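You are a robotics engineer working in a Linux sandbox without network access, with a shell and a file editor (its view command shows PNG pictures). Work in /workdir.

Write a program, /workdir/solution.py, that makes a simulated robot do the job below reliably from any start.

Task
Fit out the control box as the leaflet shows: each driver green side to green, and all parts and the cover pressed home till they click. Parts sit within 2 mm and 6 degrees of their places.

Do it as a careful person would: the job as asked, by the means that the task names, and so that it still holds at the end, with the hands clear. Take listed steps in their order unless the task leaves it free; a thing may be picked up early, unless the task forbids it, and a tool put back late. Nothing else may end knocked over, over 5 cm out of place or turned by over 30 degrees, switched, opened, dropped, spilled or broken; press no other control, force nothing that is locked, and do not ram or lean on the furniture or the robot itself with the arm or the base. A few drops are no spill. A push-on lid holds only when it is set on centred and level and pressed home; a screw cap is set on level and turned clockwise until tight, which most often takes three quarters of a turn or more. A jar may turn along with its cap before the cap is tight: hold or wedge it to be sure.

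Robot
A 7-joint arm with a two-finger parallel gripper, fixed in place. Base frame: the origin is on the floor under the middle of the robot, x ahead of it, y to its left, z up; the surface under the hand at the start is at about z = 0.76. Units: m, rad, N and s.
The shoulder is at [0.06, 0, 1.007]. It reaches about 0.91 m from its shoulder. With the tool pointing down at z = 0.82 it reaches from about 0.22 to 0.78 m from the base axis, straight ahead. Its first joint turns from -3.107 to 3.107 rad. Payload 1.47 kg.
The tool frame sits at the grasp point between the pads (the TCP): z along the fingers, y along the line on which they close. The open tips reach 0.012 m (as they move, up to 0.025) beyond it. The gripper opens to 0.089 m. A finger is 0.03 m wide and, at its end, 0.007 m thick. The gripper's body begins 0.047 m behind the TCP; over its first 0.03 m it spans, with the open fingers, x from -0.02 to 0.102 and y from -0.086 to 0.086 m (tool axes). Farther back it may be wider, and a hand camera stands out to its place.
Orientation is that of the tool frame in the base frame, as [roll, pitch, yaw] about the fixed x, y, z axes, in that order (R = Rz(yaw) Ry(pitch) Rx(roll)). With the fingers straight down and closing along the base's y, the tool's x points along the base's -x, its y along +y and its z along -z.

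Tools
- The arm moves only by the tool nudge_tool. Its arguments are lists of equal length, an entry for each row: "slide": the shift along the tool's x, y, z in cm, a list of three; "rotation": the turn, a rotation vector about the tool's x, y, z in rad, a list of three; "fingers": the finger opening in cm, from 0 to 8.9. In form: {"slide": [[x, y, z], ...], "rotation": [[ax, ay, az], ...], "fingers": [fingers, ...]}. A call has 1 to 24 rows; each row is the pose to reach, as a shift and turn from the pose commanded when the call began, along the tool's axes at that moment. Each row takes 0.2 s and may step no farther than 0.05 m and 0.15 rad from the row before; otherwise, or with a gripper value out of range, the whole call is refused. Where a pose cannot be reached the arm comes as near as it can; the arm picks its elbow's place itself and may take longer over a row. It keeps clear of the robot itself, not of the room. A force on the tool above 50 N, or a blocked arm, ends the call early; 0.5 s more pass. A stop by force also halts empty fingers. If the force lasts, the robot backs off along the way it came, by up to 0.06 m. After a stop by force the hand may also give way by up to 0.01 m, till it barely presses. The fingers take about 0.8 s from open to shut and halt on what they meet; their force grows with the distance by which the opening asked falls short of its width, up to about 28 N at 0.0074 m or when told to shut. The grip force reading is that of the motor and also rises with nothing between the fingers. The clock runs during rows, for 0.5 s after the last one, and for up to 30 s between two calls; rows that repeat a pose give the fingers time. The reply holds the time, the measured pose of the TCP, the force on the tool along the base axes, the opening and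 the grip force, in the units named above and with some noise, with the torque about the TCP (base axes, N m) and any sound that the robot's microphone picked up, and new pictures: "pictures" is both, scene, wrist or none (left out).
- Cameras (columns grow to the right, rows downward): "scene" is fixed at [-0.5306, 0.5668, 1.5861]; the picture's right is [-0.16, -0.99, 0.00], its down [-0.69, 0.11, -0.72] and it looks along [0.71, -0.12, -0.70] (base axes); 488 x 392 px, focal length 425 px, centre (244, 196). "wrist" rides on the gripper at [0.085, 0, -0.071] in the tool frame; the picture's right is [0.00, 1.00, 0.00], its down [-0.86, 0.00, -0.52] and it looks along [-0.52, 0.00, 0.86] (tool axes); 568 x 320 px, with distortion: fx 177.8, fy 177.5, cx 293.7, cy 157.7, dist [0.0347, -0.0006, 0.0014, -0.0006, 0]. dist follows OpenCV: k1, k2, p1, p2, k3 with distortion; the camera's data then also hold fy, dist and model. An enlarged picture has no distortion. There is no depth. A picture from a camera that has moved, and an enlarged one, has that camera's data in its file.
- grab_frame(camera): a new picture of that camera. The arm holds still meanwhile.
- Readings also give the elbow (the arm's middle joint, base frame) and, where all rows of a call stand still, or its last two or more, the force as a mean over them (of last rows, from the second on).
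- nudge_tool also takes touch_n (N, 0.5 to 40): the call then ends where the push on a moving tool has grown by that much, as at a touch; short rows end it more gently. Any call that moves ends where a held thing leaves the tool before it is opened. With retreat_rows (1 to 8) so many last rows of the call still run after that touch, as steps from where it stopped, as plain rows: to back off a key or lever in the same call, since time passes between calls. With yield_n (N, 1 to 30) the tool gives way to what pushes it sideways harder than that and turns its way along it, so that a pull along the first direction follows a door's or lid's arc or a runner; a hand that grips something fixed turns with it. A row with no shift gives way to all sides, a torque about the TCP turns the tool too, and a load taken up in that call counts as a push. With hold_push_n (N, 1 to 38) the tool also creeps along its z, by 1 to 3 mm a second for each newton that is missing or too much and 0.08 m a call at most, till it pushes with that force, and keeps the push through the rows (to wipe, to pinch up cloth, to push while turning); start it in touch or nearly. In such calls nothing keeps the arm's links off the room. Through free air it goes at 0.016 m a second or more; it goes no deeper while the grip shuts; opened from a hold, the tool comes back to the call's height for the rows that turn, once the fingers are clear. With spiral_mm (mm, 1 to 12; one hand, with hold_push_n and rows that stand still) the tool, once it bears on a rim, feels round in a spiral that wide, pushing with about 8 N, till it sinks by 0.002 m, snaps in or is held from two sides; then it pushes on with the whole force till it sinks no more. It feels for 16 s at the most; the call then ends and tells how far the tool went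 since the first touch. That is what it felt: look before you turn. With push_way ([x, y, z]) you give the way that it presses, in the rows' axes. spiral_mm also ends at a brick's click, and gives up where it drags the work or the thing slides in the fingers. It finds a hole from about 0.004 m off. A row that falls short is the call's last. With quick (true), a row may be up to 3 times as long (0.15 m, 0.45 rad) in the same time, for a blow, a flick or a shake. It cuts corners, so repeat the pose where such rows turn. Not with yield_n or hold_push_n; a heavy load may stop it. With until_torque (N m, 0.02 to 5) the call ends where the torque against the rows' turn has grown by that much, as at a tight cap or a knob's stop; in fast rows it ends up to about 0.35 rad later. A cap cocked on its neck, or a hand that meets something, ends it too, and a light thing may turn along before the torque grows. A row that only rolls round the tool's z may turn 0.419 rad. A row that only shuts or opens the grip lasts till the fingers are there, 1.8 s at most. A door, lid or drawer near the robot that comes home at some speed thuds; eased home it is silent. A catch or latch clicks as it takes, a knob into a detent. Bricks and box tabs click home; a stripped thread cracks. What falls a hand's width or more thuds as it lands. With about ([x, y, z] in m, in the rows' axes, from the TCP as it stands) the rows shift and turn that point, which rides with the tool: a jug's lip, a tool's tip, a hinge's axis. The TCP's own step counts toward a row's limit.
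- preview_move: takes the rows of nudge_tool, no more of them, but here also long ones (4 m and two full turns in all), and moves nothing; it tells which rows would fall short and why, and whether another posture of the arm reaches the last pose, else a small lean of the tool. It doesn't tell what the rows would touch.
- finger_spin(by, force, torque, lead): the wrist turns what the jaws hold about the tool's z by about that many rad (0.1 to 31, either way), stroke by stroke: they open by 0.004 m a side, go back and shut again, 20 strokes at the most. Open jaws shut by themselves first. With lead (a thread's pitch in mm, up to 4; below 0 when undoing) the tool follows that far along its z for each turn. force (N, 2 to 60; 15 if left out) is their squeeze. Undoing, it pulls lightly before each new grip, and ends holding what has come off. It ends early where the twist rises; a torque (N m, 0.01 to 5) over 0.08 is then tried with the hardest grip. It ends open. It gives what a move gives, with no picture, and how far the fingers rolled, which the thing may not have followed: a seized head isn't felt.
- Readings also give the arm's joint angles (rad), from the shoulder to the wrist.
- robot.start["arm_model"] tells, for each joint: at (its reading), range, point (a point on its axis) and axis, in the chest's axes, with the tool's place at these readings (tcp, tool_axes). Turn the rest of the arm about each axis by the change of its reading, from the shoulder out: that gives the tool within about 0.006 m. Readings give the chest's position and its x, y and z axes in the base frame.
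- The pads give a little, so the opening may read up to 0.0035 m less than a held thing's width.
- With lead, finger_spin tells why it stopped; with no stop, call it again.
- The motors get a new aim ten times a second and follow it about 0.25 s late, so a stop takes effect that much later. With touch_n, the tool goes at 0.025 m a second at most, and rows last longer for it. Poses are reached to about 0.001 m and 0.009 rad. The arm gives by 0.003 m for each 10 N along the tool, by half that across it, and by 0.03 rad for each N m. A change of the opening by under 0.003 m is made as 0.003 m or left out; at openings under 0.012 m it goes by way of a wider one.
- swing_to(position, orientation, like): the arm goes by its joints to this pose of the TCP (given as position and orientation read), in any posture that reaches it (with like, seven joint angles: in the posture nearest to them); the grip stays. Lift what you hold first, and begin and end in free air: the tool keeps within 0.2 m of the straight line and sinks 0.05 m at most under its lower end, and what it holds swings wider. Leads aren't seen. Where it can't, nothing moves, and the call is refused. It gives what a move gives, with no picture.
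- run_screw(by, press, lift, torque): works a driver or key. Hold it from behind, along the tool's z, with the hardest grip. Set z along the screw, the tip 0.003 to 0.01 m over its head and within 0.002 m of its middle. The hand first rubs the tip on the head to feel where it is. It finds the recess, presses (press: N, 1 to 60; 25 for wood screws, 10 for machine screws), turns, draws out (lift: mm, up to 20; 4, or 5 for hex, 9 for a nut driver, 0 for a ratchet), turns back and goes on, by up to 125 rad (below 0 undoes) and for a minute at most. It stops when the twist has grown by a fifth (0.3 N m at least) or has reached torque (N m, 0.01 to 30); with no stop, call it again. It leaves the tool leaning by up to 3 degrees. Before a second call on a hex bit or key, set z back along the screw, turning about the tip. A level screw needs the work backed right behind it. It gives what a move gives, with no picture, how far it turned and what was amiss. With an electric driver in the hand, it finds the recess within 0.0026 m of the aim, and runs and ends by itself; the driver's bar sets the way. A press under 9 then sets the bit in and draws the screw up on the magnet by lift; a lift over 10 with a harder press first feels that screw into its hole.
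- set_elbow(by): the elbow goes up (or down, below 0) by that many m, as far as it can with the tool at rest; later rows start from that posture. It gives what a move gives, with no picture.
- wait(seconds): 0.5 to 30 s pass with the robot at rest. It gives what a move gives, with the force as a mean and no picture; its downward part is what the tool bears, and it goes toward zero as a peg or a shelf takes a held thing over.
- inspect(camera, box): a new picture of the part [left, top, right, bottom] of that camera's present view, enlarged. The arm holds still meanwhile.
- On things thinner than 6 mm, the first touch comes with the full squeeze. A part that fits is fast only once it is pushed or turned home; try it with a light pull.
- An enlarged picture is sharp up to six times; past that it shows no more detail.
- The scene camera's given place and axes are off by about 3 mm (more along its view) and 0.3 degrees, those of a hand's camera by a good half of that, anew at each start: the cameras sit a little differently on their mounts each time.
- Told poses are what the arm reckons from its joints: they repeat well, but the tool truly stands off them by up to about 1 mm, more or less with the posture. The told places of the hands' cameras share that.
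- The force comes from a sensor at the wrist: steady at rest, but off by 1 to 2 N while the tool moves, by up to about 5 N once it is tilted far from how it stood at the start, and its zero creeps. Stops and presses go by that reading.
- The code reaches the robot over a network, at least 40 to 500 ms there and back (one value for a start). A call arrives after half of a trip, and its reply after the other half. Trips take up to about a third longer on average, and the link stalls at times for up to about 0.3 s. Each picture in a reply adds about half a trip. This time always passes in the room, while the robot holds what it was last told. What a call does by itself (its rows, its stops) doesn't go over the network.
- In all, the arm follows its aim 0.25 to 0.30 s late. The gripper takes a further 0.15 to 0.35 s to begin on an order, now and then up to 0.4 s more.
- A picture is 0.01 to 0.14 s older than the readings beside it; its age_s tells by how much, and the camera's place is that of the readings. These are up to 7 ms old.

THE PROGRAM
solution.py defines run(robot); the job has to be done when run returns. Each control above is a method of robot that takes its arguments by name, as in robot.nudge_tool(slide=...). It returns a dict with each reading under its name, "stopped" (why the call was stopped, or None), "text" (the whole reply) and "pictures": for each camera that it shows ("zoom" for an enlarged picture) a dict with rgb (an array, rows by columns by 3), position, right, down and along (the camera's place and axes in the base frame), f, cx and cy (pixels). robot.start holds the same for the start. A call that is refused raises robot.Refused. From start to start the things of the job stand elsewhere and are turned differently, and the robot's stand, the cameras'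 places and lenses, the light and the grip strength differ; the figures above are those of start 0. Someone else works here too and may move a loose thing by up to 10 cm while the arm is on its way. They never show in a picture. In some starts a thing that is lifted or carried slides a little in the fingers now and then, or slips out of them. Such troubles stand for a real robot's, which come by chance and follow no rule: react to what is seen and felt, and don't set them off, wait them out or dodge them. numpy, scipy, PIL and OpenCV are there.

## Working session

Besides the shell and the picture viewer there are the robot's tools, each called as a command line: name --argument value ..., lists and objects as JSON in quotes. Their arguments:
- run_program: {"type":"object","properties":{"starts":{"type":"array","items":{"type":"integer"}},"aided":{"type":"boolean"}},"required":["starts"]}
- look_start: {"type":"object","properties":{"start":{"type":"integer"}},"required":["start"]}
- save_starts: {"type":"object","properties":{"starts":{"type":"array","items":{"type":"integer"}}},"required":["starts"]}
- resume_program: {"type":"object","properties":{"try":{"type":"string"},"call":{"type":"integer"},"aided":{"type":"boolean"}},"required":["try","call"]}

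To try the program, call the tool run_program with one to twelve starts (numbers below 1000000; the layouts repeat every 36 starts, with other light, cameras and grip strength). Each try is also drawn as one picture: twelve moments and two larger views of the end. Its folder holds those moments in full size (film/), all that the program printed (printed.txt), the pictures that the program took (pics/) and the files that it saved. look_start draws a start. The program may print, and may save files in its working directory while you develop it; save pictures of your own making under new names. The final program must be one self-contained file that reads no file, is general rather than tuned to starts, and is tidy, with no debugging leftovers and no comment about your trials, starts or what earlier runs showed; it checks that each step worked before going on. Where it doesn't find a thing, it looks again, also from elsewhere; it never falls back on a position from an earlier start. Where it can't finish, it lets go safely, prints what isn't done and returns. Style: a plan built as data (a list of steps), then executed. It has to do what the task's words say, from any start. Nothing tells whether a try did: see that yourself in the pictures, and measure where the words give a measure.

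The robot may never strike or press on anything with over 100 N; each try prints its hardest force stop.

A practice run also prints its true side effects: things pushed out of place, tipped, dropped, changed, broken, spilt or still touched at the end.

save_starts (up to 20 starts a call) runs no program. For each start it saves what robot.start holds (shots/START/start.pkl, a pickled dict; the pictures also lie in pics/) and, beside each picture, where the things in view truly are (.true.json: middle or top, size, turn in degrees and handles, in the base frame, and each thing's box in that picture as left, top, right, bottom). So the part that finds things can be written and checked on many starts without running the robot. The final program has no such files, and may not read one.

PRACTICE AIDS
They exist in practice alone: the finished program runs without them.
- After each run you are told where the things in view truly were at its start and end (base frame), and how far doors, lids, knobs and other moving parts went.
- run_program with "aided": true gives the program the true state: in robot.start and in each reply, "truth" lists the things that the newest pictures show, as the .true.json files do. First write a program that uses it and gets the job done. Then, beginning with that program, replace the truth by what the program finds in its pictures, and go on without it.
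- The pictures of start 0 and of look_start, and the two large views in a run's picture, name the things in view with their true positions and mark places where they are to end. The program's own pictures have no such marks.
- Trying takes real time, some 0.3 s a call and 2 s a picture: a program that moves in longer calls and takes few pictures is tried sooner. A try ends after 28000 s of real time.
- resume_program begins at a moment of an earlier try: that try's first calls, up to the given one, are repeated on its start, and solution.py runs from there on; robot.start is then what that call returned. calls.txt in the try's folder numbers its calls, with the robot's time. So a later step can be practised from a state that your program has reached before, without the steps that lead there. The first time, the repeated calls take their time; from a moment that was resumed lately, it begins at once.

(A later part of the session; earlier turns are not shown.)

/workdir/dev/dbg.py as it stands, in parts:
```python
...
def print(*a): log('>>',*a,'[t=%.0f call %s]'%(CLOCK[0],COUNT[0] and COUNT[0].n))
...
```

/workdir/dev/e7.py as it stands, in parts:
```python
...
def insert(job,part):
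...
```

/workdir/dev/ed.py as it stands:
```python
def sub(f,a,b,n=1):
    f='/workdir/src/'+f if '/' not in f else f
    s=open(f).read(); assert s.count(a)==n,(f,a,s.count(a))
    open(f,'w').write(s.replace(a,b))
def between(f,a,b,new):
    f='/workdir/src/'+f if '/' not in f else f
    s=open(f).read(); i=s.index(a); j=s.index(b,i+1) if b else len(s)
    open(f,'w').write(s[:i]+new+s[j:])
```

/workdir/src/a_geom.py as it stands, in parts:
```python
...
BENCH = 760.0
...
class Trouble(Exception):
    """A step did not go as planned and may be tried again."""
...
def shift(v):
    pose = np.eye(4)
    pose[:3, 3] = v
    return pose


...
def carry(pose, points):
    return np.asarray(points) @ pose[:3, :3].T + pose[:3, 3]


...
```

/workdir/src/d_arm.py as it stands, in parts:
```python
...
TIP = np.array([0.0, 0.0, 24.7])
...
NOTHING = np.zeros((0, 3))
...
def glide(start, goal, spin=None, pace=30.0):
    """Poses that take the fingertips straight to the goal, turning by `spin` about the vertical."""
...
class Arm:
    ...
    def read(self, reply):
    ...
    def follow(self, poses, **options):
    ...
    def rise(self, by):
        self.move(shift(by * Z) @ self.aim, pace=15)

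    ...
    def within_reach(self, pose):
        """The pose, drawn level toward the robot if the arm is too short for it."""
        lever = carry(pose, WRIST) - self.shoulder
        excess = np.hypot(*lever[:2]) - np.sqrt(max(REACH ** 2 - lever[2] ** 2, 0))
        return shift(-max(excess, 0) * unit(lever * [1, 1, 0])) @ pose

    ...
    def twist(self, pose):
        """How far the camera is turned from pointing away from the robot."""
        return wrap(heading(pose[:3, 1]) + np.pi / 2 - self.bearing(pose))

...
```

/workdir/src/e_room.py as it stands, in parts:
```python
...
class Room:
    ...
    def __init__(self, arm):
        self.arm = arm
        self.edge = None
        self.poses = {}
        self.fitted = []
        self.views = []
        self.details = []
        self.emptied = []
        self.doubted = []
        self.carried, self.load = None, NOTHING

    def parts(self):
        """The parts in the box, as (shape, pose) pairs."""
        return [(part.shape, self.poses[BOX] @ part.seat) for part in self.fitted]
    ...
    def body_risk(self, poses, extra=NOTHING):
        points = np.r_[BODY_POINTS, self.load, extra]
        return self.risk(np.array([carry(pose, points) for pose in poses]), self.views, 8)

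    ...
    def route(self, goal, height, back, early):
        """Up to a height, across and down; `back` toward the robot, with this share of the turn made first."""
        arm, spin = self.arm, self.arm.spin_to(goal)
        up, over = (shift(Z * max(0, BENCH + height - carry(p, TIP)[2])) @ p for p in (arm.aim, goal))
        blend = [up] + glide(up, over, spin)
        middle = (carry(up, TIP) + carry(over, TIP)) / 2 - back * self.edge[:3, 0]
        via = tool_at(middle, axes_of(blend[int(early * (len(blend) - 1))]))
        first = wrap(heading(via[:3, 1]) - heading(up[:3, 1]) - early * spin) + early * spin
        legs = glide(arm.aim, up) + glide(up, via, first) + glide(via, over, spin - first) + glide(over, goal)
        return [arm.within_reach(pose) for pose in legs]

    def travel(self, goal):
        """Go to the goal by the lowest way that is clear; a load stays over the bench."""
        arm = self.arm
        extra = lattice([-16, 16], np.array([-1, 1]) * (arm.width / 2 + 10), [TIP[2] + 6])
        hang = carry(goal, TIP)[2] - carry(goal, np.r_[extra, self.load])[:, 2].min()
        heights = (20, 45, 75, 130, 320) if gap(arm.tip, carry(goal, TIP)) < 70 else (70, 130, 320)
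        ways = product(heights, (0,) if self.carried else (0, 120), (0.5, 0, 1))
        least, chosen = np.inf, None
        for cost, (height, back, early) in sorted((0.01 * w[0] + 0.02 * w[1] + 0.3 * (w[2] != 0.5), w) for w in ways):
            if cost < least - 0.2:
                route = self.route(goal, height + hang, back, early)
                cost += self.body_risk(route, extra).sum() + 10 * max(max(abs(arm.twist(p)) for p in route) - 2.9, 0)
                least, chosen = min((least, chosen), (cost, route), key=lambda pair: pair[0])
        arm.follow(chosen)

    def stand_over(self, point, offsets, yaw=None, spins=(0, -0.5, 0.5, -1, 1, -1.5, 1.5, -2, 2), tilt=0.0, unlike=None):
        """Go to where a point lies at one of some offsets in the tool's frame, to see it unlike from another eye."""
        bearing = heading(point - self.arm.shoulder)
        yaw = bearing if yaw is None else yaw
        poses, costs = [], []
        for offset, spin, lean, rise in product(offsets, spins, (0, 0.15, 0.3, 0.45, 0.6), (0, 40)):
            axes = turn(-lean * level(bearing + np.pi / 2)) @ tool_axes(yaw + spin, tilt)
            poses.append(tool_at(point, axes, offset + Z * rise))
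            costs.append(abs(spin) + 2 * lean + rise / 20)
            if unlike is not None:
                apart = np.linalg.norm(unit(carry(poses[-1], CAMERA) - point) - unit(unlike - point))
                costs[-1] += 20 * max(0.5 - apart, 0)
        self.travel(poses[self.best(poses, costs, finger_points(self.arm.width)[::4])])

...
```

```bash
cd /workdir && cat src/g_job.py src/z_main.py dev/dbg.py dev/full.py dev/mk.sh dev/brief.sh
```

```text
# ---------------------------------------------------------------- the job

class Job:
    """The steps that the plan is made of."""

    def __init__(self, robot):
        self.arm = Arm(robot)
        self.room = Room(self.arm)
        self.hand = Hand(self.arm, self.room)
        self.drawn = False

    def look_round(self):
        self.arm.grip(32)
        self.room.overview()
        self.room.survey()
        self.room.measure_box()
        self.hand.choose_stage()

    def draw_box_near(self):
        """If a socket is too far to be reached from straight above, slide the box a little by its nearest one."""
        arm, room, hand = self.arm, self.room, self.hand
        box = room.poses[BOX]
        farthest = max((carry(box, part.seat[:3, 3]) for part in PARTS), key=lambda seat: gap(seat, arm.shoulder))
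        short = gap(farthest, arm.shoulder) - 690
        if short < 8 or self.drawn:
            return
        grasps = []
        for part, sign in product(PARTS[:4], (1, -1)):
            seat = box @ part.seat
            cheeks = carry(seat, [lattice([-8, 0, 8], [side * 12.55], [-5, -1]) for side in (-1, 1)])
            grasps.append((Grasp(seat @ tool_at(-6 * Z, grip_axes(sign * Y)), 32, 25.1, cheeks), abs(part.seat[0, 3]) / 30))
        hand.take_from_above(hand.choose(grasps)[0], BOX, box)
        pull, self.drawn = shift(min(short, 40) * unit((arm.shoulder - farthest) * [1, 1, 0])), True
        try:
            arm.follow(glide(arm.aim, pull @ arm.aim, pace=3), touch_n=15)
        finally:
            hand.let_go()
        hand.start_afresh()
        room.locate(BOX)
        room.survey()

    # ------------------------------------------------------------ the parts

    def box_view(self, point, size=115):
        """A picture of the box around a point of it, past the fingers and the part that they hold."""
        arm, room, hand = self.arm, self.room, self.hand
        others = [(fingers_shape(hand.grasp.width), arm.pose)] + room.parts()
        if room.carried is not COVER:
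            others.append((room.carried, arm.pose @ hand.held))
        return arm.look(carry(room.poses[BOX], point), size, others)

    def see_box(self, views, least=0.22):
        """Measure the box with the hand turned as it will work, so that the camera's errors cancel."""
        boxes = [fit(BOX, self.room.poses[BOX] @ shift(offset), views, (3, 2, 1.2, 0.8, 0.6), (20, 20, 1, 0.002, 0.002, 0.5))
                 for offset in (0 * X, 3 * X, -3 * X, 3 * Y, -3 * Y)]
        box = max(boxes, key=lambda pose: support(BOX, pose, views, 1))
        if support(BOX, box, views, 1) < least:
            return False
        self.room.poses[BOX] = box
        return True

    def tool_over(self, seat, offset):
        """The tool's pose that has the held thing at an offset from its seat in the box."""
        return self.room.poses[BOX] @ seat @ shift(offset) @ inverse(self.hand.held)

    def line_up(self, part):
        """Bring the held part over its socket; gives its seat, turned as suits the hand."""
        arm, room, hand = self.arm, self.room, self.hand
        seats = [part.seat @ turn(flip * Z) for flip in ((0,) if part.keyed else (0, np.pi))]
        tools = [self.tool_over(seat, 0 * Z) for seat in seats]
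        seat = seats[room.best(tools, [hand.seat_cost(tool) for tool in tools])]
        middle = 0.7 * seat[:3, 3]
        for _ in range(2):
            above = self.tool_over(seat, (PIN + 36) * Z)
            back = [shift(-way * above[:3, 0]) @ above for way in (30, 15, 0)]
            room.travel(back[room.best(back, [0, 1, 2])])
            hand.check_hold()
            hand.see_held(part.shape)
            view = self.box_view(middle)
            if self.see_box([view]):
                break
            room.locate(BOX)
        arm.move(self.tool_over(seat, (PIN + 30) * Z), pace=15)
        arm.move(self.tool_over(seat, (PIN + 12) * Z), pace=10)
        if not self.see_box([view, self.box_view(middle)]):
            raise Trouble("the box is not where it was seen")
        return seat

    def touch_off(self, part, seat):
        """Touch the socket's rim with the pins: that tells how far they are from the camera."""
        arm, hand = self.arm, self.hand
        hand.check_hold()
        hand.see_held(part.shape)
        if abs(hand.held[2, 2]) < 0.85:
            raise Trouble(f"the {part.name} has turned in the fingers")
        arm.move(self.tool_over(seat, [0, 2.7, PIN + 5]), pace=10)
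        if not arm.feel(self.tool_over(seat, [0, 2.7, PIN - 4]), 2.5):
            raise Trouble("the pins missed the socket")
        eye, pose = hand.see_held(part.shape), arm.pose @ hand.held
        sight = unit(carry(pose, -PIN * Z) - eye)
        height = part.shape.lowest(inverse(self.room.poses[BOX] @ seat) @ pose) - 0.3
        hand.held = inverse(arm.pose) @ shift(-sight * height / sight[2]) @ pose
        arm.rise(3)

    def plug_in(self, part):
        """Put the held part's pins in their slots, push and let go; tells whether it clicked."""
        arm, hand = self.arm, self.hand
        seat = self.line_up(part)
        for aside in (0, 0, 1.1, -1.1, 2.2, -2.2):
            self.touch_off(part, seat)
            arm.move(self.tool_over(seat, [aside, 0, PIN + 2]))
            arm.feel(self.tool_over(seat, [aside, 0, PIN - 4]), 4)
            clicked, sunk = arm.press(40, PIN + 2, balk=20)
            if clicked or sunk > 1.3:
                hand.let_go()
                return clicked
            arm.rise(8)
        raise Trouble("the pins won't go in")

    def press_home(self, part):
        """Press on a part that stands in its socket with the shut fingertips; tells whether it is home."""
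        arm, room = self.arm, self.room
        seat = room.poses[BOX] @ part.seat
        top = carry(seat, [0, 3 * part.keyed, part.shape.hi[:, 2].max()])
        tools = [tool_at(top, tool_axes(heading(seat[:3, 0]) + flip)) for flip in (0, np.pi)]
        tool = tools[room.best(tools, [-(t[:3, 0] @ arm.pose[:3, 0]) for t in tools])]
        room.travel(shift(16 * Z) @ tool)
        arm.grip(0)
        clicked = arm.feel(shift(-2.5 * Z) @ tool) and arm.press(46, PIN)[0]
        home = clicked or abs(arm.tip[2] - top[2] + 0.6) < 1.4
        arm.rise(30)
        arm.grip(30)
        return home

    def sits(self, part):
        """Whether a picture shows the part on its socket."""
        arm = self.arm
        seat = self.room.poses[BOX] @ part.seat
        view = arm.look(carry(seat, part.shape.middle), 55, [(fingers_shape(arm.width), arm.pose)] + self.room.parts())
        return share_of_colour(part.shape, seat, view, part.colour) > 0.5

    def fit_part(self, part):
        room, hand = self.room, self.hand
        pose = hand.find(part)
        clicked = False
        if np.linalg.norm(pose[:3, 3] - carry(room.poses[BOX], part.seat[:3, 3])) > 3 or pose[2, 2] < 0.99:
            hand.take_upright(part, pose)
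            clicked = self.plug_in(part)
        hand.last_seen = carry(room.poses[BOX] @ part.seat, part.shape.middle)
        if not ((clicked or self.press_home(part)) and self.sits(part)):
            raise Trouble(f"the {part.name} is not home")
        room.fitted.append(part)
        hand.start_afresh()

    # ------------------------------------------------------------ the cover

    def fan_grasps(self, pose):
        """Ways to take the cover by its fan, with the fingertips on its top."""
        seat = self.room.poses[BOX] @ COVER_SEAT
        for quarter, lean in product(range(4), np.arange(-4, 5) * 0.12):
            side = turn(quarter * np.pi / 2 * Z)
            grip = side @ tool_at(44.6 * Z, grip_axes(Y, lean), TIP - 15 * np.sign(lean) * X)
            cheeks = carry(pose @ side, [lattice([-12, 0, 12], [y], [47, 50, 54]) for y in (-20, 20)])
            strain = min(self.arm.strain(shift(50 * Z) @ seat @ turn(flip * Z) @ grip) for flip in (0, np.pi))
            yield Grasp(pose @ grip, 54, 40, cheeks), strain + 15 * abs(lean)

    def line_up_cover(self):
        """Bring the held cover over the box, which shows through it; gives its seat, turned as suits the hand."""
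        arm, room, hand = self.arm, self.room, self.hand
        for _ in range(3):
            seats = [COVER_SEAT @ turn(flip * Z) for flip in (0, np.pi)]
            seat = seats[room.best([self.tool_over(s, 50 * Z) for s in seats], [0, 0])]
            room.travel(self.tool_over(seat, 50 * Z))
            hand.check_hold()
            hand.see_held(COVER)
            if self.see_box([self.box_view(BOX.middle, 170)], 0.1):
                return seat
            room.locate(BOX)
        raise Trouble("the box is not where it was seen")

    def close_box(self):
        arm, room, hand = self.arm, self.room, self.hand
        pose = room.locate(COVER)
        hand.take_from_above(hand.choose(self.fan_grasps(pose))[0], COVER, pose, 3)
        seat = self.line_up_cover()
        for aside in (0 * X, X, -X, Y, -Y):
            arm.move(self.tool_over(seat, 1.5 * aside + 10 * Z), pace=8)
            hand.check_hold()
            hand.see_held(COVER)
            arm.move(self.tool_over(seat, 1.5 * aside + 8 * Z))
            if not arm.feel(self.tool_over(seat, 1.5 * aside - 6 * Z)):
                raise Trouble("the cover missed the box")
            if arm.press(46, 8)[0]:
                hand.let_go()
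                return
        raise Trouble("the cover won't click")

    def withdraw(self):
        self.arm.rise_to(150)


# ---------------------------------------------------------------- the plan

Step = namedtuple("Step", "name action arguments tries")

PLAN = [
    Step("look the bench over", Job.look_round, (), 3),
    Step("bring the box within reach", Job.draw_box_near, (), 3),
    *[Step(f"fit the {part.name}", Job.fit_part, (part,), 14) for part in PARTS],
    Step("put on the cover", Job.close_box, (), 8),
    Step("take the hand away", Job.withdraw, (), 2),
]


def succeeds(action, robot, tries):
    """Try an action until it goes through; tells whether it did."""
    for _ in range(tries):
        try:
            action()
            return True
        except (Trouble, robot.Refused) as trouble:
            print(f"  {trouble}")
    return False


def run(robot):
    job = Job(robot)
    for index, step in enumerate(PLAN):
        print(step.name)
        for _ in range(step.tries):
            if succeeds(lambda: step.action(job, *step.arguments), robot, 1):
                break
            succeeds(job.hand.recover, robot, 4)
        else:
            succeeds(job.withdraw, robot, 2)
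            print("Not done:", "; ".join(left.name for left in PLAN[index:-1]))
            return
    print("The control box is fitted out and closed.")


import pickle,time,functools,os,glob as _glob
np.set_printoptions(precision=2,suppress=True,linewidth=200)
LOG=open('log.txt','w'); PICS=[]; T0=time.time(); TRUTH={}; DATA=[]; CLOCK=[0]; COUNT=[None]; CUR=[None]
def log(*a): __builtins__['print'](*a,file=LOG) if isinstance(__builtins__,dict) else __builtins__.print(*a,file=LOG); LOG.flush()
def print(*a): log('>>',*a,'[t=%.0f call %s]'%(CLOCK[0],COUNT[0] and COUNT[0].n))
_vi=View.__init__
def _init(self,picture,*k): _vi(self,picture,*k); self.pic={k:v for k,v in picture.items()}
View.__init__=_init
def _overlay(v,things,around,size,out=200,label=''):
    im=(v.rgb[...,::-1]*255).clip(0,255).astype(np.uint8)
    c=v.project(around); h=size/2*v.focal/np.linalg.norm(around-v.eye); sc=out/2/h
    M=np.array([[sc,0,out/2-sc*c[0]],[0,sc,out/2-sc*c[1]]]); im=cv2.warpAffine(im,M,(out,out),flags=cv2.INTER_CUBIC)
    for sh,p in things:
        for q in v.project(visible_edges(v,sh,p)[0]): cv2.circle(im,tuple(int(x) for x in np.round((M@[*q,1])*4)),2,(255,255,0),-1,cv2.LINE_AA,2)
    cv2.putText(im,'%d %s'%(len(PICS),label),(3,14),0,0.45,(0,0,0),3); cv2.putText(im,'%d %s'%(len(PICS),label),(3,14),0,0.45,(255,255,255),1)
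    PICS.append(im)
def _save():
    for k in range(0,len(PICS),40):
        P=PICS[k:k+40]; P=P+[np.zeros_like(P[0])]*(-len(P)%8)
        cv2.imwrite('ov%d.png'%(k//40),np.concatenate([np.concatenate(P[i:i+8],1) for i in range(0,len(P),8)]))
    np.save('ov.npy',np.array(PICS))
    _P(open('data.pkl','wb')).dump(DATA)
def _desc(p): return '%s tilt %.0f head %.0f'%(p[:3,3].round(0),np.degrees(np.arccos(np.clip(p[2,2],-1,1))),np.degrees(heading(p[:3,0] if abs(p[2,2])>.7 else p[:3,2])))
def _wrap(cls,name,after=None):
    f=getattr(cls,name)
    @functools.wraps(f)
    def g(self,*a,**k):
        r=f(self,*a,**k)
        if after: after(self,r,*a,**k)
        else: log('  ',name)
        return r
    setattr(cls,name,g)
_read=Arm.read
def _rd(self,r):
    s=_read(self,r); tx=r.get('text',''); CLOCK[0]=r['clock']
    snd=[l for l in tx.split('\n') if 'heard' in l]
    if (s and 'as much as was asked' not in s) or (snd and 'snap' not in snd[0]): log('     STOP',s and s[:70],snd,'tip',self.tip.round(0),'F',self.force,'w',self.width)
    return s
Arm.read=_rd
NM={'purple':'motor driver','orange':'extruder driver','red':'ten-amp fuse','yellow':'twenty-amp fuse','blue':'bed relay'}
def _true(name,point):
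    C=[t for t in TRUTH.get('t',[]) if t['name']==name]
    return min(C,key=lambda t:np.linalg.norm(np.array(t['centre'])*1000-point)) if C else None
_fp=find_pose
def find_pose(shape,views,near,things,expected=None):
    r=_fp(shape,views,near,things,expected); DATA.append(dict(kind='pose',shape=shape,views=views,near=near,things=things,expected=expected,truth=TRUTH.get('t',[]),result=r)); return r
def _ex(self,r,part,near,expected):
    e=''
    if r[1] is not None:
        mid=carry(r[1],part.shape.middle); t=_true(NM[part.colour],mid)
        if t:
            d=mid-np.array(t['centre'])*1000; dt=np.degrees(np.arccos(np.clip(r[1][2,2],-1,1)))-t['tilt']
            e='err %.1f,%.0f'%(np.linalg.norm(d),dt)+(' WRONG' if (np.linalg.norm(d)>4 or abs(dt)>7) and r[0]>.28 else '')
        _overlay(self.fresh[1],[(part.shape,r[1])],mid,56,label='%.2f'%r[0])
    log('  examine',near.round(0),'%.2f'%r[0],_desc(r[1]) if r[1] is not None else '',e,'pic',len(PICS)-1)
_wrap(Hand,'examine',_ex)
def _ch(s,r,o):
    g,c=r
    if g: log('   grasp %.1f tip'%c,carry(g.tool,TIP).round(0),'z',g.tool[:3,2].round(2),'cam %.1f open %.0f/%.0f cov %.2f strain %.1f'%(heading(g.tool[:3,0]),g.opening,g.width,coverage(g.tool,g.cheeks),s.arm.strain(g.tool)),'risk %.1f %.1f'%(s.finger_risk([g.tool],[g.opening])[0],s.room.body_risk([g.tool])[0]))
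_wrap(Hand,'choose',_ch)
_wrap(Hand,'lift_alone',lambda s,r:log('   weight %.2f'%(s.tare-s.arm.force[2])))
_wrap(Hand,'shove',lambda s,r,part,pose:log('   SHOVE',pose[:3,3].round(0),'->',r[:3,3].round(0),'z',s.arm.pose[:3,2].round(2)))
_fe=Arm.feel
def _feel(self,goal,*a,**k):
    r=_fe(self,goal,*a,**k); d=self.pose[2,3]-goal[2,3]
    if d>7: log('     early touch %.1f'%d,self.force)
    return r
Arm.feel=_feel
_wrap(Hand,'close_on',lambda s,r,*a,**k:log('   gripped w %.1f held'%s.arm.width,s.held[:3,3].round(1)))
_wrap(Hand,'choose_stage',lambda s,r:log('stage',s.stage[:3,3].round(0),'head %.2f'%heading(s.stage[:3,0]),'edge',s.room.edge[:3,3].round(0),'cover',s.room.poses[COVER][:3,3].round(0),'box',s.room.poses[BOX][:3,3].round(0),'mount',s.arm.mount[:3,3].round(1)))
_wrap(Room,'survey'); _wrap(Hand,'put_aside')
def _loc(s,r,shape):
    t=_true('control box' if shape is BOX else 'fan cover',r[:3,3]); v=LAST[-1]
    log('  located',_desc(r),t and (t['centre'],t['yaw']),'sup %.2f'%support(shape,r,LAST[-2:],1.5),'pic',len(PICS)); _overlay(v,[(shape,r)],carry(r,shape.middle),200)
    DATA.append(dict(kind='locate',shape=shape,views=LAST[-3:],result=r,truth=t))
_wrap(Room,'locate',_loc)
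_look=Arm.look; LAST=[]
def _lk(self,*a,**k):
    v=_look(self,*a,**k); LAST.append(v); del LAST[:-4]; return v
Arm.look=_lk
_sh=Hand.see_held
def _see(self,shape,*a,**k):
    h0=self.held.copy(); r=_sh(self,shape,*a,**k)
    pose=self.arm.pose@self.held; d=inverse(h0)@self.held
    log('   held %.2f d'%support(shape,pose,LAST[-1:]),d[:3,3].round(1),np.degrees(turn_vector(d)).round(1),'pic',len(PICS))
    _overlay(LAST[-1],[(shape,pose)],carry(pose,shape.middle),48 if shape is not COVER else 200)
    return r
Hand.see_held=_see
_sb=Job.see_box
def _seeb(self,views,*a,**k):
    b0=self.room.poses[BOX].copy(); r=_sb(self,views,*a,**k)
    d=inverse(b0)@self.room.poses[BOX]; log('   box',r,'%.2f'%support(BOX,self.room.poses[BOX],views,1),'d',d[:3,3].round(1),np.degrees(turn_vector(d)).round(1))
    if not r: v=views[-1]; _overlay(v,[(BOX,self.room.poses[BOX])],v.on_plane(np.array([284,160.]),785),125)
    return r
Job.see_box=_seeb
_bd=Arm.bear_down; TR=[]
def _b(self,*a): _bd(self,*a); TR.append((self.tip[2],self.force[2],np.hypot(*self.force[:2])))
Arm.bear_down=_b
_pr=Arm.press
def _p(self,*a,**k):
    TR.clear(); z=self.tip[2]; r=None
    try: r=_pr(self,*a,**k); return r
    finally: log('   press',r and (r[0],round(r[1],1)),'z0 %.1f'%z,' '.join('%.1f@%.0f'%(z-t[0],t[1]) for t in TR),'side %.0f'%max([t[2] for t in TR]+[0]))
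Arm.press=_p
_to=Job.touch_off
def _t(self,part,seat):
    h=self.hand.held.copy(); _to(self,part,seat); log('   rim d',(inverse(h)@self.hand.held)[:3,3].round(1))
Job.touch_off=_t
def _si(s,r,part):
    seat=s.room.poses[BOX]@part.seat; t=_true(NM[part.colour],seat[:3,3])
    log('   sits',r,'share %.2f sup %.2f'%(share_of_colour(part.shape,seat,LAST[-1],part.colour),support(part.shape,seat,LAST[-1:],1)),t and (np.array(t['centre'])*1000-carry(seat,part.shape.middle)).round(0),'pic',len(PICS)); _overlay(LAST[-1],[(part.shape,seat)],carry(seat,part.shape.middle),50)
_wrap(Job,'sits',_si)
# ---- checkpoints
_SH={'BOX':BOX,'TRAY':TRAY,'COVER':COVER,**{'P%d'%k:p.shape for k,p in enumerate(PARTS)}}
class Counter:
    def __init__(s,robot,n=0): s._r=robot; s.n=n; s.start=robot.start; s.Refused=robot.Refused; COUNT[0]=s
    def __getattr__(s,name):
        f=getattr(s._r,name)
        def g(**k):
            s.n+=1; r=f(**k)
            if name=='inspect':
                TRUTH['t']=r.get('truth',[])
                for t in TRUTH['t']:
                    if t['name'] not in ('extruder driver','ten-amp fuse','twenty-amp fuse','bed relay','control box','antistatic holder')+('fan cover',)*bool(CUR[0]): continue
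                    c=np.array(t['centre'])*1000; o=TRUTH.get(t['name']); TRUTH[t['name']]=c
                    if o is not None and np.linalg.norm(c-o)>2.5 and t['name']!=NM.get(CUR[0]): log('     MOVED',t['name'],o,'->',c,'call',s.n)
            return r
        return g
class _P(pickle.Pickler):
    def persistent_id(s,o):
        if isinstance(o,Counter): return 'robot'
        if isinstance(o,Shape): return next((k for k,v in _SH.items() if v is o),None) or ('shape',o.blocks)
        if isinstance(o,Part): return ('part',[p.name for p in PARTS].index(o.name))
        if isinstance(o,Grasp): return ('grasp',tuple(o))
        if isinstance(o,View): return ('view',o.pic,(o.told,o.pose,o.others),getattr(o,'clear',np.zeros(0)).astype(np.float16))
class _U(pickle.Unpickler):
    def persistent_load(s,i):
        if i=='robot': return COUNT[0]
        if isinstance(i,str): return _SH[i]
        if i[0]=='shape': return Shape(i[1],50)
        if i[0]=='part': return PARTS[i[1]]
        if i[0]=='grasp': return Grasp(*i[1])
        v=View(i[1],i[2][0],np.eye(4),i[2][2]); v.pose=i[2][1]; v.clear=i[3].astype(np.float32); return v
CKID='%05d'%(hash((time.time(),os.getpid()))%100000)
def checkpoint(job,tag):
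    d={n:{k:v for k,v in vars(o).items() if k not in('arm','room','hand')} for n,o in dict(job=job,arm=job.arm,room=job.room,hand=job.hand).items()}
    os.makedirs('/workdir/ck',exist_ok=True)
    _P(open('/workdir/ck/%s_%d_%s.pkl'%(CKID,job.arm.robot.n,tag),'wb')).dump(d); log('== ck %s_%d'%(CKID,job.arm.robot.n))
def restore(robot,key):
    Counter(robot,int(key.split('_')[1])); d=_U(open(_glob.glob('/workdir/ck/%s_*'%key)[0],'rb')).load()
    job=Job.__new__(Job); job.arm=Arm.__new__(Arm); job.room=Room.__new__(Room); job.hand=Hand.__new__(Hand)
    for n,o in dict(job=job,arm=job.arm,room=job.room,hand=job.hand).items(): vars(o).update(d[n])
    job.room.arm=job.hand.arm=job.arm; job.hand.room=job.room
    return job
def run_steps(robot,steps,job=None):
    job=job or Job(Counter(robot))
    try:
        for k in steps:
            step=PLAN[k]; print(step.name); CUR[0]=step.arguments and step.arguments[0].colour
            for _ in range(step.tries):
                if k>1: checkpoint(job,str(k))
                if succeeds(lambda: step.action(job,*step.arguments),robot,1): break
                succeeds(job.hand.recover,robot,4)
            else: print('GAVE UP'); break
        print('END cpu %.0f'%time.process_time())
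    finally: _save()
    return job
def run(robot): run_steps(robot,range(len(PLAN)))
#!/bin/bash
# mk.sh [extra files]: concatenates src/*.py and extras -> solution.py
cd /workdir; cat src/*.py "$@" > solution.py; python3 -m py_compile solution.py
#!/bin/bash
# brief.sh run...: only the unusual lines of logs
for r in "$@"; do for d in /workdir/runs/${r}*; do echo "#### $(basename $d)"; python3 - $d/log.txt <<'P'
import sys,re
L=open(sys.argv[1]).read().split('\n'); out=[]
for l in L:
    s=l.strip()
    if s.startswith('>> fit') or s.startswith('>> put'): out.append(re.sub(r'>> (fit the )?','',s)); continue
    keep=any(k in s for k in('STOP','SHOVE','early','MOVED','WRONG','GAVE','END','put_aside','False','stage','None')) or s.startswith('>>  ')
    m=re.match(r'examine \[.*?\] (-?[\d.]+)',s)
    if m and float(m.group(1))<0.36: keep=True
    m=re.search(r'risk ([\d.]+) ([\d.]+)',s)
    if m and (108>float(m.group(1))>4 or float(m.group(2))>2): keep=True
    m=re.match(r'held ([\d.]+) d \[(.*?)\] \[(.*?)\]',s)
    if m and (float(m.group(1))<0.2 or max(abs(float(x)) for x in m.group(2).split())>1.5 or max(abs(float(x)) for x in m.group(3).split())>4): keep=True
    m=re.match(r'sits True share ([\d.]+)',s)
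    if m and float(m.group(1))<0.65: keep=True
    if keep and "wire reel" not in s: out.append('    '+s[:170])
print('\n'.join(out))
P
done; done
```

View /workdir/start0/pics/000_wrist.png

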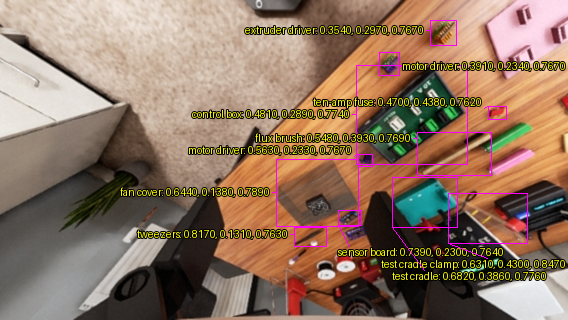

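```bash
cd /workdir && cat runs/022_start0/log.txt | head -120 | cut -c1-190; ls runs/022_start0; cat runs/022_start0/printed.txt | tail -30
```

```text
>> look the bench over [t=0 call 0]
   survey
stage [717. -75. 760.] head 0.94 edge [277. 277. 760.] cover [646. 142. 760.] box [481. 289. 760.] mount [ 1.3 -0.9  3.6]
>> bring the box within reach [t=32 call 23]
>> fit the X driver [t=32 call 23]
== ck 44999_23
  examine [393. 235. 768.] 0.55 [387. 230. 769.] tilt 102 head 51 err 0.6,0 pic 0
   grasp tip [389. 232. 761.] z [ 0.  0. -1.] open 30/20 cov 0.95 strain 0.0 risk 0.0 0.0
   gripped w 20.4 held [-2.4 -0.  17.8]
     MOVED wire reel [965. 188. 774.] -> [919. 241. 774.] call 41
     MOVED wire reel [919. 241. 774.] -> [965. 188. 774.] call 42
     MOVED wire reel [965. 188. 774.] -> [919. 241. 774.] call 42
     MOVED wire reel [919. 241. 774.] -> [965. 188. 774.] call 43
     MOVED wire reel [965. 188. 774.] -> [919. 241. 774.] call 43
     MOVED wire reel [919. 241. 774.] -> [965. 188. 774.] call 45
  examine [713. -80. 767.] 0.60 [717. -75. 768.] tilt 102 head -127 err 0.4,0 pic 1
   gripped w 20.4 held [-6.1  0.  26.2]
     MOVED wire reel [965. 188. 774.] -> [919. 241. 774.] call 61
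     MOVED wire reel [919. 241. 774.] -> [965. 188. 774.] call 62
     MOVED wire reel [965. 188. 774.] -> [919. 241. 774.] call 62
     MOVED wire reel [919. 241. 774.] -> [965. 188. 774.] call 63
     MOVED wire reel [965. 188. 774.] -> [919. 241. 774.] call 63
     MOVED wire reel [919. 241. 774.] -> [965. 188. 774.] call 65
  examine [724. -68. 771.] 0.44 [725. -67. 765.] tilt 0 head 99 err 0.4,0 pic 2
   grasp tip [725. -67. 766.] z [-0. -0. -1.] open 30/20 cov 0.74 strain 0.3 risk 1.0 0.0
   gripped w 20.4 held [-0.6 -0.  25.5]
   held 0.43 d [-0.1 -0.3 -0.2] [ 0.3 -0.7 -0.1] pic 3
   box True 0.49 d [ 0.  -0.5  0. ] [-0.   0.  -0.1]
   box True 0.46 d [-0.   0.1 -0.3] [-0.   0.   0.1]
   held 0.35 d [-0.2 -0.  -0.1] [ 0.1 -0.   0.1] pic 4
   held 0.30 d [ 0.3 -0.  -0.2] [-0.  -1.8  0. ] pic 5
   rim d [ 0.9 -0.   0.6]
   press (True, np.float64(4.9)) z0 793.2 0.5@4 1.1@7 1.5@10 1.9@12 1.9@16 2.5@19 5.4@17 side 2
   sits True share 0.86 sup 0.34 [1. 0. 1.] pic 6
>> fit the Y driver [t=162 call 94]
== ck 44999_94
  examine [563. 235. 768.] 0.51 [568. 232. 768.] tilt 102 head 171 err 0.3,0 pic 7
   grasp tip [562. 233. 761.] z [ 0.  0. -1.] open 30/20 cov 0.87 strain 0.0 risk 0.0 0.0
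   gripped w 20.4 held [ 6.2 -0.  18.3]
     MOVED wire reel [965. 188. 774.] -> [919. 241. 774.] call 111
     MOVED wire reel [919. 241. 774.] -> [965. 188. 774.] call 112
     MOVED wire reel [965. 188. 774.] -> [919. 241. 774.] call 112
     MOVED wire reel [919. 241. 774.] -> [965. 188. 774.] call 113
     MOVED wire reel [965. 188. 774.] -> [919. 241. 774.] call 113
  examine [713. -80. 767.] 0.61 [716. -76. 768.] tilt 102 head -127 err 0.4,0 pic 8
   gripped w 20.4 held [-6.5  0.  26.6]
     MOVED wire reel [919. 241. 774.] -> [965. 188. 774.] call 131
     MOVED wire reel [965. 188. 774.] -> [919. 241. 774.] call 131
     MOVED wire reel [919. 241. 774.] -> [965. 188. 774.] call 132
     MOVED wire reel [965. 188. 774.] -> [919. 241. 774.] call 132
     MOVED wire reel [919. 241. 774.] -> [965. 188. 774.] call 133
     MOVED wire reel [965. 188. 774.] -> [919. 241. 774.] call 133
     MOVED wire reel [919. 241. 774.] -> [965. 188. 774.] call 135
  examine [724. -68. 772.] 0.48 [724. -68. 765.] tilt 0 head 98 err 0.7,0 pic 9
   grasp tip [724. -68. 766.] z [-0. -0. -1.] open 30/20 cov 0.74 strain 0.3 risk 0.0 0.0
   gripped w 20.4 held [ 0. -0. 26.]
   held 0.43 d [-0.2 -0.2 -0.1] [ 0.2 -0.8 -0.1] pic 10
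   box True 0.43 d [-0.  -0.1  0.1] [-0.  0.  0.]
   box True 0.42 d [-0.   0.1 -0.2] [-0.   0.   0.1]
   held 0.32 d [-0.1 -0.  -0. ] [0.  0.4 0.2] pic 11
   held 0.31 d [ 0.2  0.  -0.2] [ 0.1 -2.   0.1] pic 12
   rim d [ 0.9 -0.   0.8]
   press (True, np.float64(5.3)) z0 793.2 0.4@5 0.9@7 2.1@8 2.5@11 3.0@13 5.7@13 side 3
   sits True share 0.88 sup 0.36 [ 0. -0.  1.] pic 13
>> fit the Z driver [t=288 call 163]
== ck 44999_163
  examine [157. 445. 768.] 0.48 [164. 445. 768.] tilt 102 head 177 err 0.6,0 pic 14
   grasp tip [162. 445. 761.] z [ 0.  0. -1.] open 30/20 cov 0.85 strain 0.2 risk 0.0 1.0
   gripped w 20.4 held [ 2.  -0.  18.3]
     MOVED wire reel [965. 188. 774.] -> [919. 241. 774.] call 182
     MOVED wire reel [919. 241. 774.] -> [965. 188. 774.] call 183
     MOVED wire reel [965. 188. 774.] -> [919. 241. 774.] call 183
     MOVED wire reel [919. 241. 774.] -> [965. 188. 774.] call 184
     MOVED wire reel [965. 188. 774.] -> [919. 241. 774.] call 184
     MOVED wire reel [919. 241. 774.] -> [965. 188. 774.] call 186
  examine [713. -79. 767.] 0.63 [717. -74. 768.] tilt 102 head -127 err 0.5,0 pic 15
   gripped w 20.4 held [-7.  0. 26.]
     MOVED wire reel [965. 188. 774.] -> [919. 241. 774.] call 202
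     MOVED wire reel [919. 241. 774.] -> [965. 188. 774.] call 203
     MOVED wire reel [965. 188. 774.] -> [919. 241. 774.] call 203
     MOVED wire reel [919. 241. 774.] -> [965. 188. 774.] call 204
     MOVED wire reel [965. 188. 774.] -> [919. 241. 774.] call 204
     MOVED wire reel [919. 241. 774.] -> [965. 188. 774.] call 206
  examine [725. -68. 772.] 0.52 [724. -66. 765.] tilt 0 head 98 err 0.8,0 pic 16
   grasp tip [724. -66. 766.] z [-0. -0. -1.] open 30/20 cov 0.74 strain 0.1 risk 0.0 0.0
   gripped w 20.4 held [ 0.6  0.  25.6]
   held 0.52 d [ 0.2  0.3 -0.3] [-0.   0.8 -0. ] pic 17
   box True 0.49 d [-0.4  0.5  0.6] [-0.  -0.   0.1]
   box True 0.46 d [ 0.  -0.  -0.1] [-0. -0. -0.]
   held 0.44 d [ 0.   0.  -0.3] [-0.   1.5  0.1] pic 18
   held 0.40 d [ 0.2 -0.  -0.2] [-0.1 -0.3  0.2] pic 19
   rim d [-0.6  0.   0.5]
   press (True, np.float64(5.8)) z0 793.9 0.5@4 1.0@7 1.4@10 2.0@12 2.4@16 2.5@18 6.3@14 side 5
   sits True share 0.88 sup 0.26 [-1. -0.  0.] pic 20
>> fit the extruder driver [t=424 call 236]
== ck 44999_236
  examine [361. 298. 768.] 0.47 [351. 292. 768.] tilt 102 head 60 err 0.2,0 pic 21
   grasp tip [352. 294. 761.] z [ 0.  0. -1.] open 30/20 cov 0.91 strain 0.0 risk 0.0 0.0
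   gripped w 20.4 held [-2.9 -0.  17.6]
     MOVED wire reel [965. 188. 774.] -> [919. 241. 774.] call 254
     MOVED wire reel [919. 241. 774.] -> [965. 188. 774.] call 255
     MOVED wire reel [965. 188. 774.] -> [919. 241. 774.] call 255
     MOVED wire reel [919. 241. 774.] -> [965. 188. 774.] call 256
     MOVED wire reel [965. 188. 774.] -> [919. 241. 774.] call 256
  examine [714. -79. 767.] 0.58 [717. -74. 768.] tilt 102 head -127 err 0.2,0 pic 22
   gripped w 20.4 held [-6.1  0.  27.1]
     MOVED wire reel [919. 241. 774.] -> [965. 188. 774.] call 274
     MOVED wire reel [965. 188. 774.] -> [919. 241. 774.] call 274
     MOVED wire reel [919. 241. 774.] -> [965. 188. 774.] call 275
     MOVED wire reel [965. 188. 774.] -> [919. 241. 774.] call 275
     MOVED wire reel [919. 241. 774.] -> [965. 188. 774.] call 276
     MOVED wire reel [965. 188. 774.] -> [919. 241. 774.] call 276
     MOVED wire reel [919. 241. 774.] -> [965. 188. 774.] call 278
  examine [724. -68. 772.] 0.47 [724. -67. 766.] tilt 0 head 99 err 0.5,0 pic 23
   grasp tip [724. -67. 766.] z [-0. -0. -1.] open 30/20 cov 0.74 strain 0.1 risk 0.0 0.0
   gripped w 20.4 held [ 0.1 -0.  25.8]
   held 0.52 d [ 0.   0.3 -0.4] [-0.1  0.8 -0. ] pic 24
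   box True 0.47 d [-0.1 -0.1  0.1] [-0. -0.  0.]
   box True 0.43 d [ 0.1 -0.2 -0.2] [-0. -0.  0.]
   held 0.42 d [ 0.2 -0.  -0.4] [-0.2  0.7 -0.1] pic 25
calls.txt
data.pkl
film
film.png
log.txt
ov.npy
ov0.png
ov1.png
pics
printed.txt
solution.py
```

```bash
cd /workdir && cat dev/ed.py && grep -h "located" runs/02*/log.txt | cut -c1-150 && cp -r src old/src_ctx5a && python3 - <<'E'
import sys; sys.path.insert(0,'dev')
from ed import *
sub('src/e_room.py','''        self.carried, self.load = None, NOTHING

    def parts''','''        self.carried, self.load = None, NOTHING
        self.stale = False

    def parts''')
sub('src/e_room.py','''        legs = glide(arm.aim, up) + glide(up, via, first) + glide(via, over, spin - first) + glide(over, goal)
        return [arm.within_reach(pose) for pose in legs]
''','''        legs = glide(arm.aim, up) + glide(up, via, first) + glide(via, over, spin - first) + glide(over, goal)
        return [arm.within_reach(pose) for pose in legs]

    def sink(self, goal):
        """Come down to the goal warily, since somebody may have put a thing there."""
        if self.arm.follow(glide(self.arm.aim, goal, pace=10), touch_n=12):
            self.stale = True
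            self.arm.rise(20)
            raise Trouble("something is in the way")
''')
between('src/e_room.py','''        least, chosen = np.inf, None
''','''    def stand_over''','''        least, chosen = np.inf, None
        for cost, (height, back, early) in sorted((0.01 * w[0] + 0.02 * w[1] + 0.3 * (w[2] != 0.5), w) for w in ways):
            if cost < least - 0.2:
                above = shift(Z * max(BENCH + min(height, 66) + hang - carry(goal, TIP)[2], 0)) @ goal
                route = self.route(above, height + hang, back, early)
                cost += self.body_risk(route, extra).sum() + 10 * max(max(abs(arm.twist(p)) for p in route) - 2.9, 0)
                least, chosen = min((least, chosen), (cost, route), key=lambda pair: pair[0])
        if chosen[-1][2, 3] - goal[2, 3] < 8:
            arm.follow(chosen + [goal])
        else:
            arm.follow(chosen)
            self.sink(goal)

''')
print(open('src/e_room.py').read().count('def stand_over'))
E
sed -n '/def travel/,/def grid/p' src/e_room.py
```

```text
def sub(f,a,b,n=1):
    f='/workdir/src/'+f if '/' not in f else f
    s=open(f).read(); assert s.count(a)==n,(f,a,s.count(a))
    open(f,'w').write(s.replace(a,b))
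def between(f,a,b,new):
    f='/workdir/src/'+f if '/' not in f else f
    s=open(f).read(); i=s.index(a); j=s.index(b,i+1) if b else len(s)
    open(f,'w').write(s[:i]+new+s[j:])
  located [ 577. -121.  760.] tilt 0 head -121 ([0.577, -0.121, 0.789], 59.0) sup 0.44 pic 0
  located [718. -22. 760.] tilt 0 head -102 ([0.719, -0.022, 0.774], -101.0) sup 0.56 pic 0
  located [ 716. -225.  760.] tilt 0 head 73 ([0.716, -0.225, 0.789], -107.0) sup 0.60 pic 1
  located [ 577. -122.  760.] tilt 0 head -121 ([0.577, -0.121, 0.789], 59.0) sup 0.44 pic 56
  located [ 613. -121.  760.] tilt 0 head 17 ([0.613, -0.121, 0.789], -163.0) sup 0.40 pic 49
  located [644. 138. 760.] tilt 0 head 122 ([0.644, 0.138, 0.789], 122.0) sup 0.42 pic 48
  located [718. -22. 760.] tilt 0 head -101 ([0.719, -0.022, 0.774], -101.0) sup 0.55 pic 0
  located [ 713. -294.  760.] tilt 0 head 99 ([0.713, -0.294, 0.789], 99.0) sup 0.58 pic 51
  located [ 713. -293.  760.] tilt 0 head 99 ([0.713, -0.293, 0.789], 99.0) sup 0.58 pic 52
  located [ 713. -294.  760.] tilt 0 head 99 ([0.713, -0.294, 0.789], 99.0) sup 0.58 pic 53
  located [ 715. -295.  760.] tilt 0 head 98 ([0.715, -0.295, 0.789], 98.0) sup 0.59 pic 54
  located [ 716. -295.  760.] tilt 0 head 99 ([0.716, -0.295, 0.789], 99.0) sup 0.59 pic 55
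  located [ 715. -294.  760.] tilt 0 head 94 ([0.715, -0.294, 0.789], 94.0) sup 0.59 pic 56
  located [ 715. -293.  760.] tilt 0 head 94 ([0.716, -0.293, 0.789], 94.0) sup 0.58 pic 57
  located [ 717. -294.  760.] tilt 0 head 94 ([0.717, -0.294, 0.789], 94.0) sup 0.58 pic 58
1
    def travel(self, goal):
        """Go to the goal by the lowest way that is clear; a load stays over the bench."""
        arm = self.arm
        extra = lattice([-16, 16], np.array([-1, 1]) * (arm.width / 2 + 10), [TIP[2] + 6])
        hang = carry(goal, TIP)[2] - carry(goal, np.r_[extra, self.load])[:, 2].min()
        heights = (20, 45, 75, 130, 320) if gap(arm.tip, carry(goal, TIP)) < 70 else (70, 130, 320)
        ways = product(heights, (0,) if self.carried else (0, 120), (0.5, 0, 1))
        least, chosen = np.inf, None
        for cost, (height, back, early) in sorted((0.01 * w[0] + 0.02 * w[1] + 0.3 * (w[2] != 0.5), w) for w in ways):
            if cost < least - 0.2:
                above = shift(Z * max(BENCH + min(height, 66) + hang - carry(goal, TIP)[2], 0)) @ goal
                route = self.route(above, height + hang, back, early)
                cost += self.body_risk(route, extra).sum() + 10 * max(max(abs(arm.twist(p)) for p in route) - 2.9, 0)
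                least, chosen = min((least, chosen), (cost, route), key=lambda pair: pair[0])
        if chosen[-1][2, 3] - goal[2, 3] < 8:
            arm.follow(chosen + [goal])
        else:
            arm.follow(chosen)
            self.sink(goal)

    def stand_over(self, point, offsets, yaw=None, spins=(0, -0.5, 0.5, -1, 1, -1.5, 1.5, -2, 2), tilt=0.0, unlike=None):
        """Go to where a point lies at one of some offsets in the tool's frame, to see it unlike from another eye."""
        bearing = heading(point - self.arm.shoulder)
        yaw = bearing if yaw is None else yaw
        poses, costs = [], []
        for offset, spin, lean, rise in product(offsets, spins, (0, 0.15, 0.3, 0.45, 0.6), (0, 40)):
            axes = turn(-lean * level(bearing + np.pi / 2)) @ tool_axes(yaw + spin, tilt)
            poses.append(tool_at(point, axes, offset + Z * rise))
            costs.append(abs(spin) + 2 * lean + rise / 20)
            if unlike is not None:
                apart = np.linalg.norm(unit(carry(poses[-1], CAMERA) - point) - unit(unlike - point))
                costs[-1] += 20 * max(0.5 - apart, 0)
        self.travel(poses[self.best(poses, costs, finger_points(self.arm.width)[::4])])

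    def grid(self, pitch, height, depth=(0, 340)):
```

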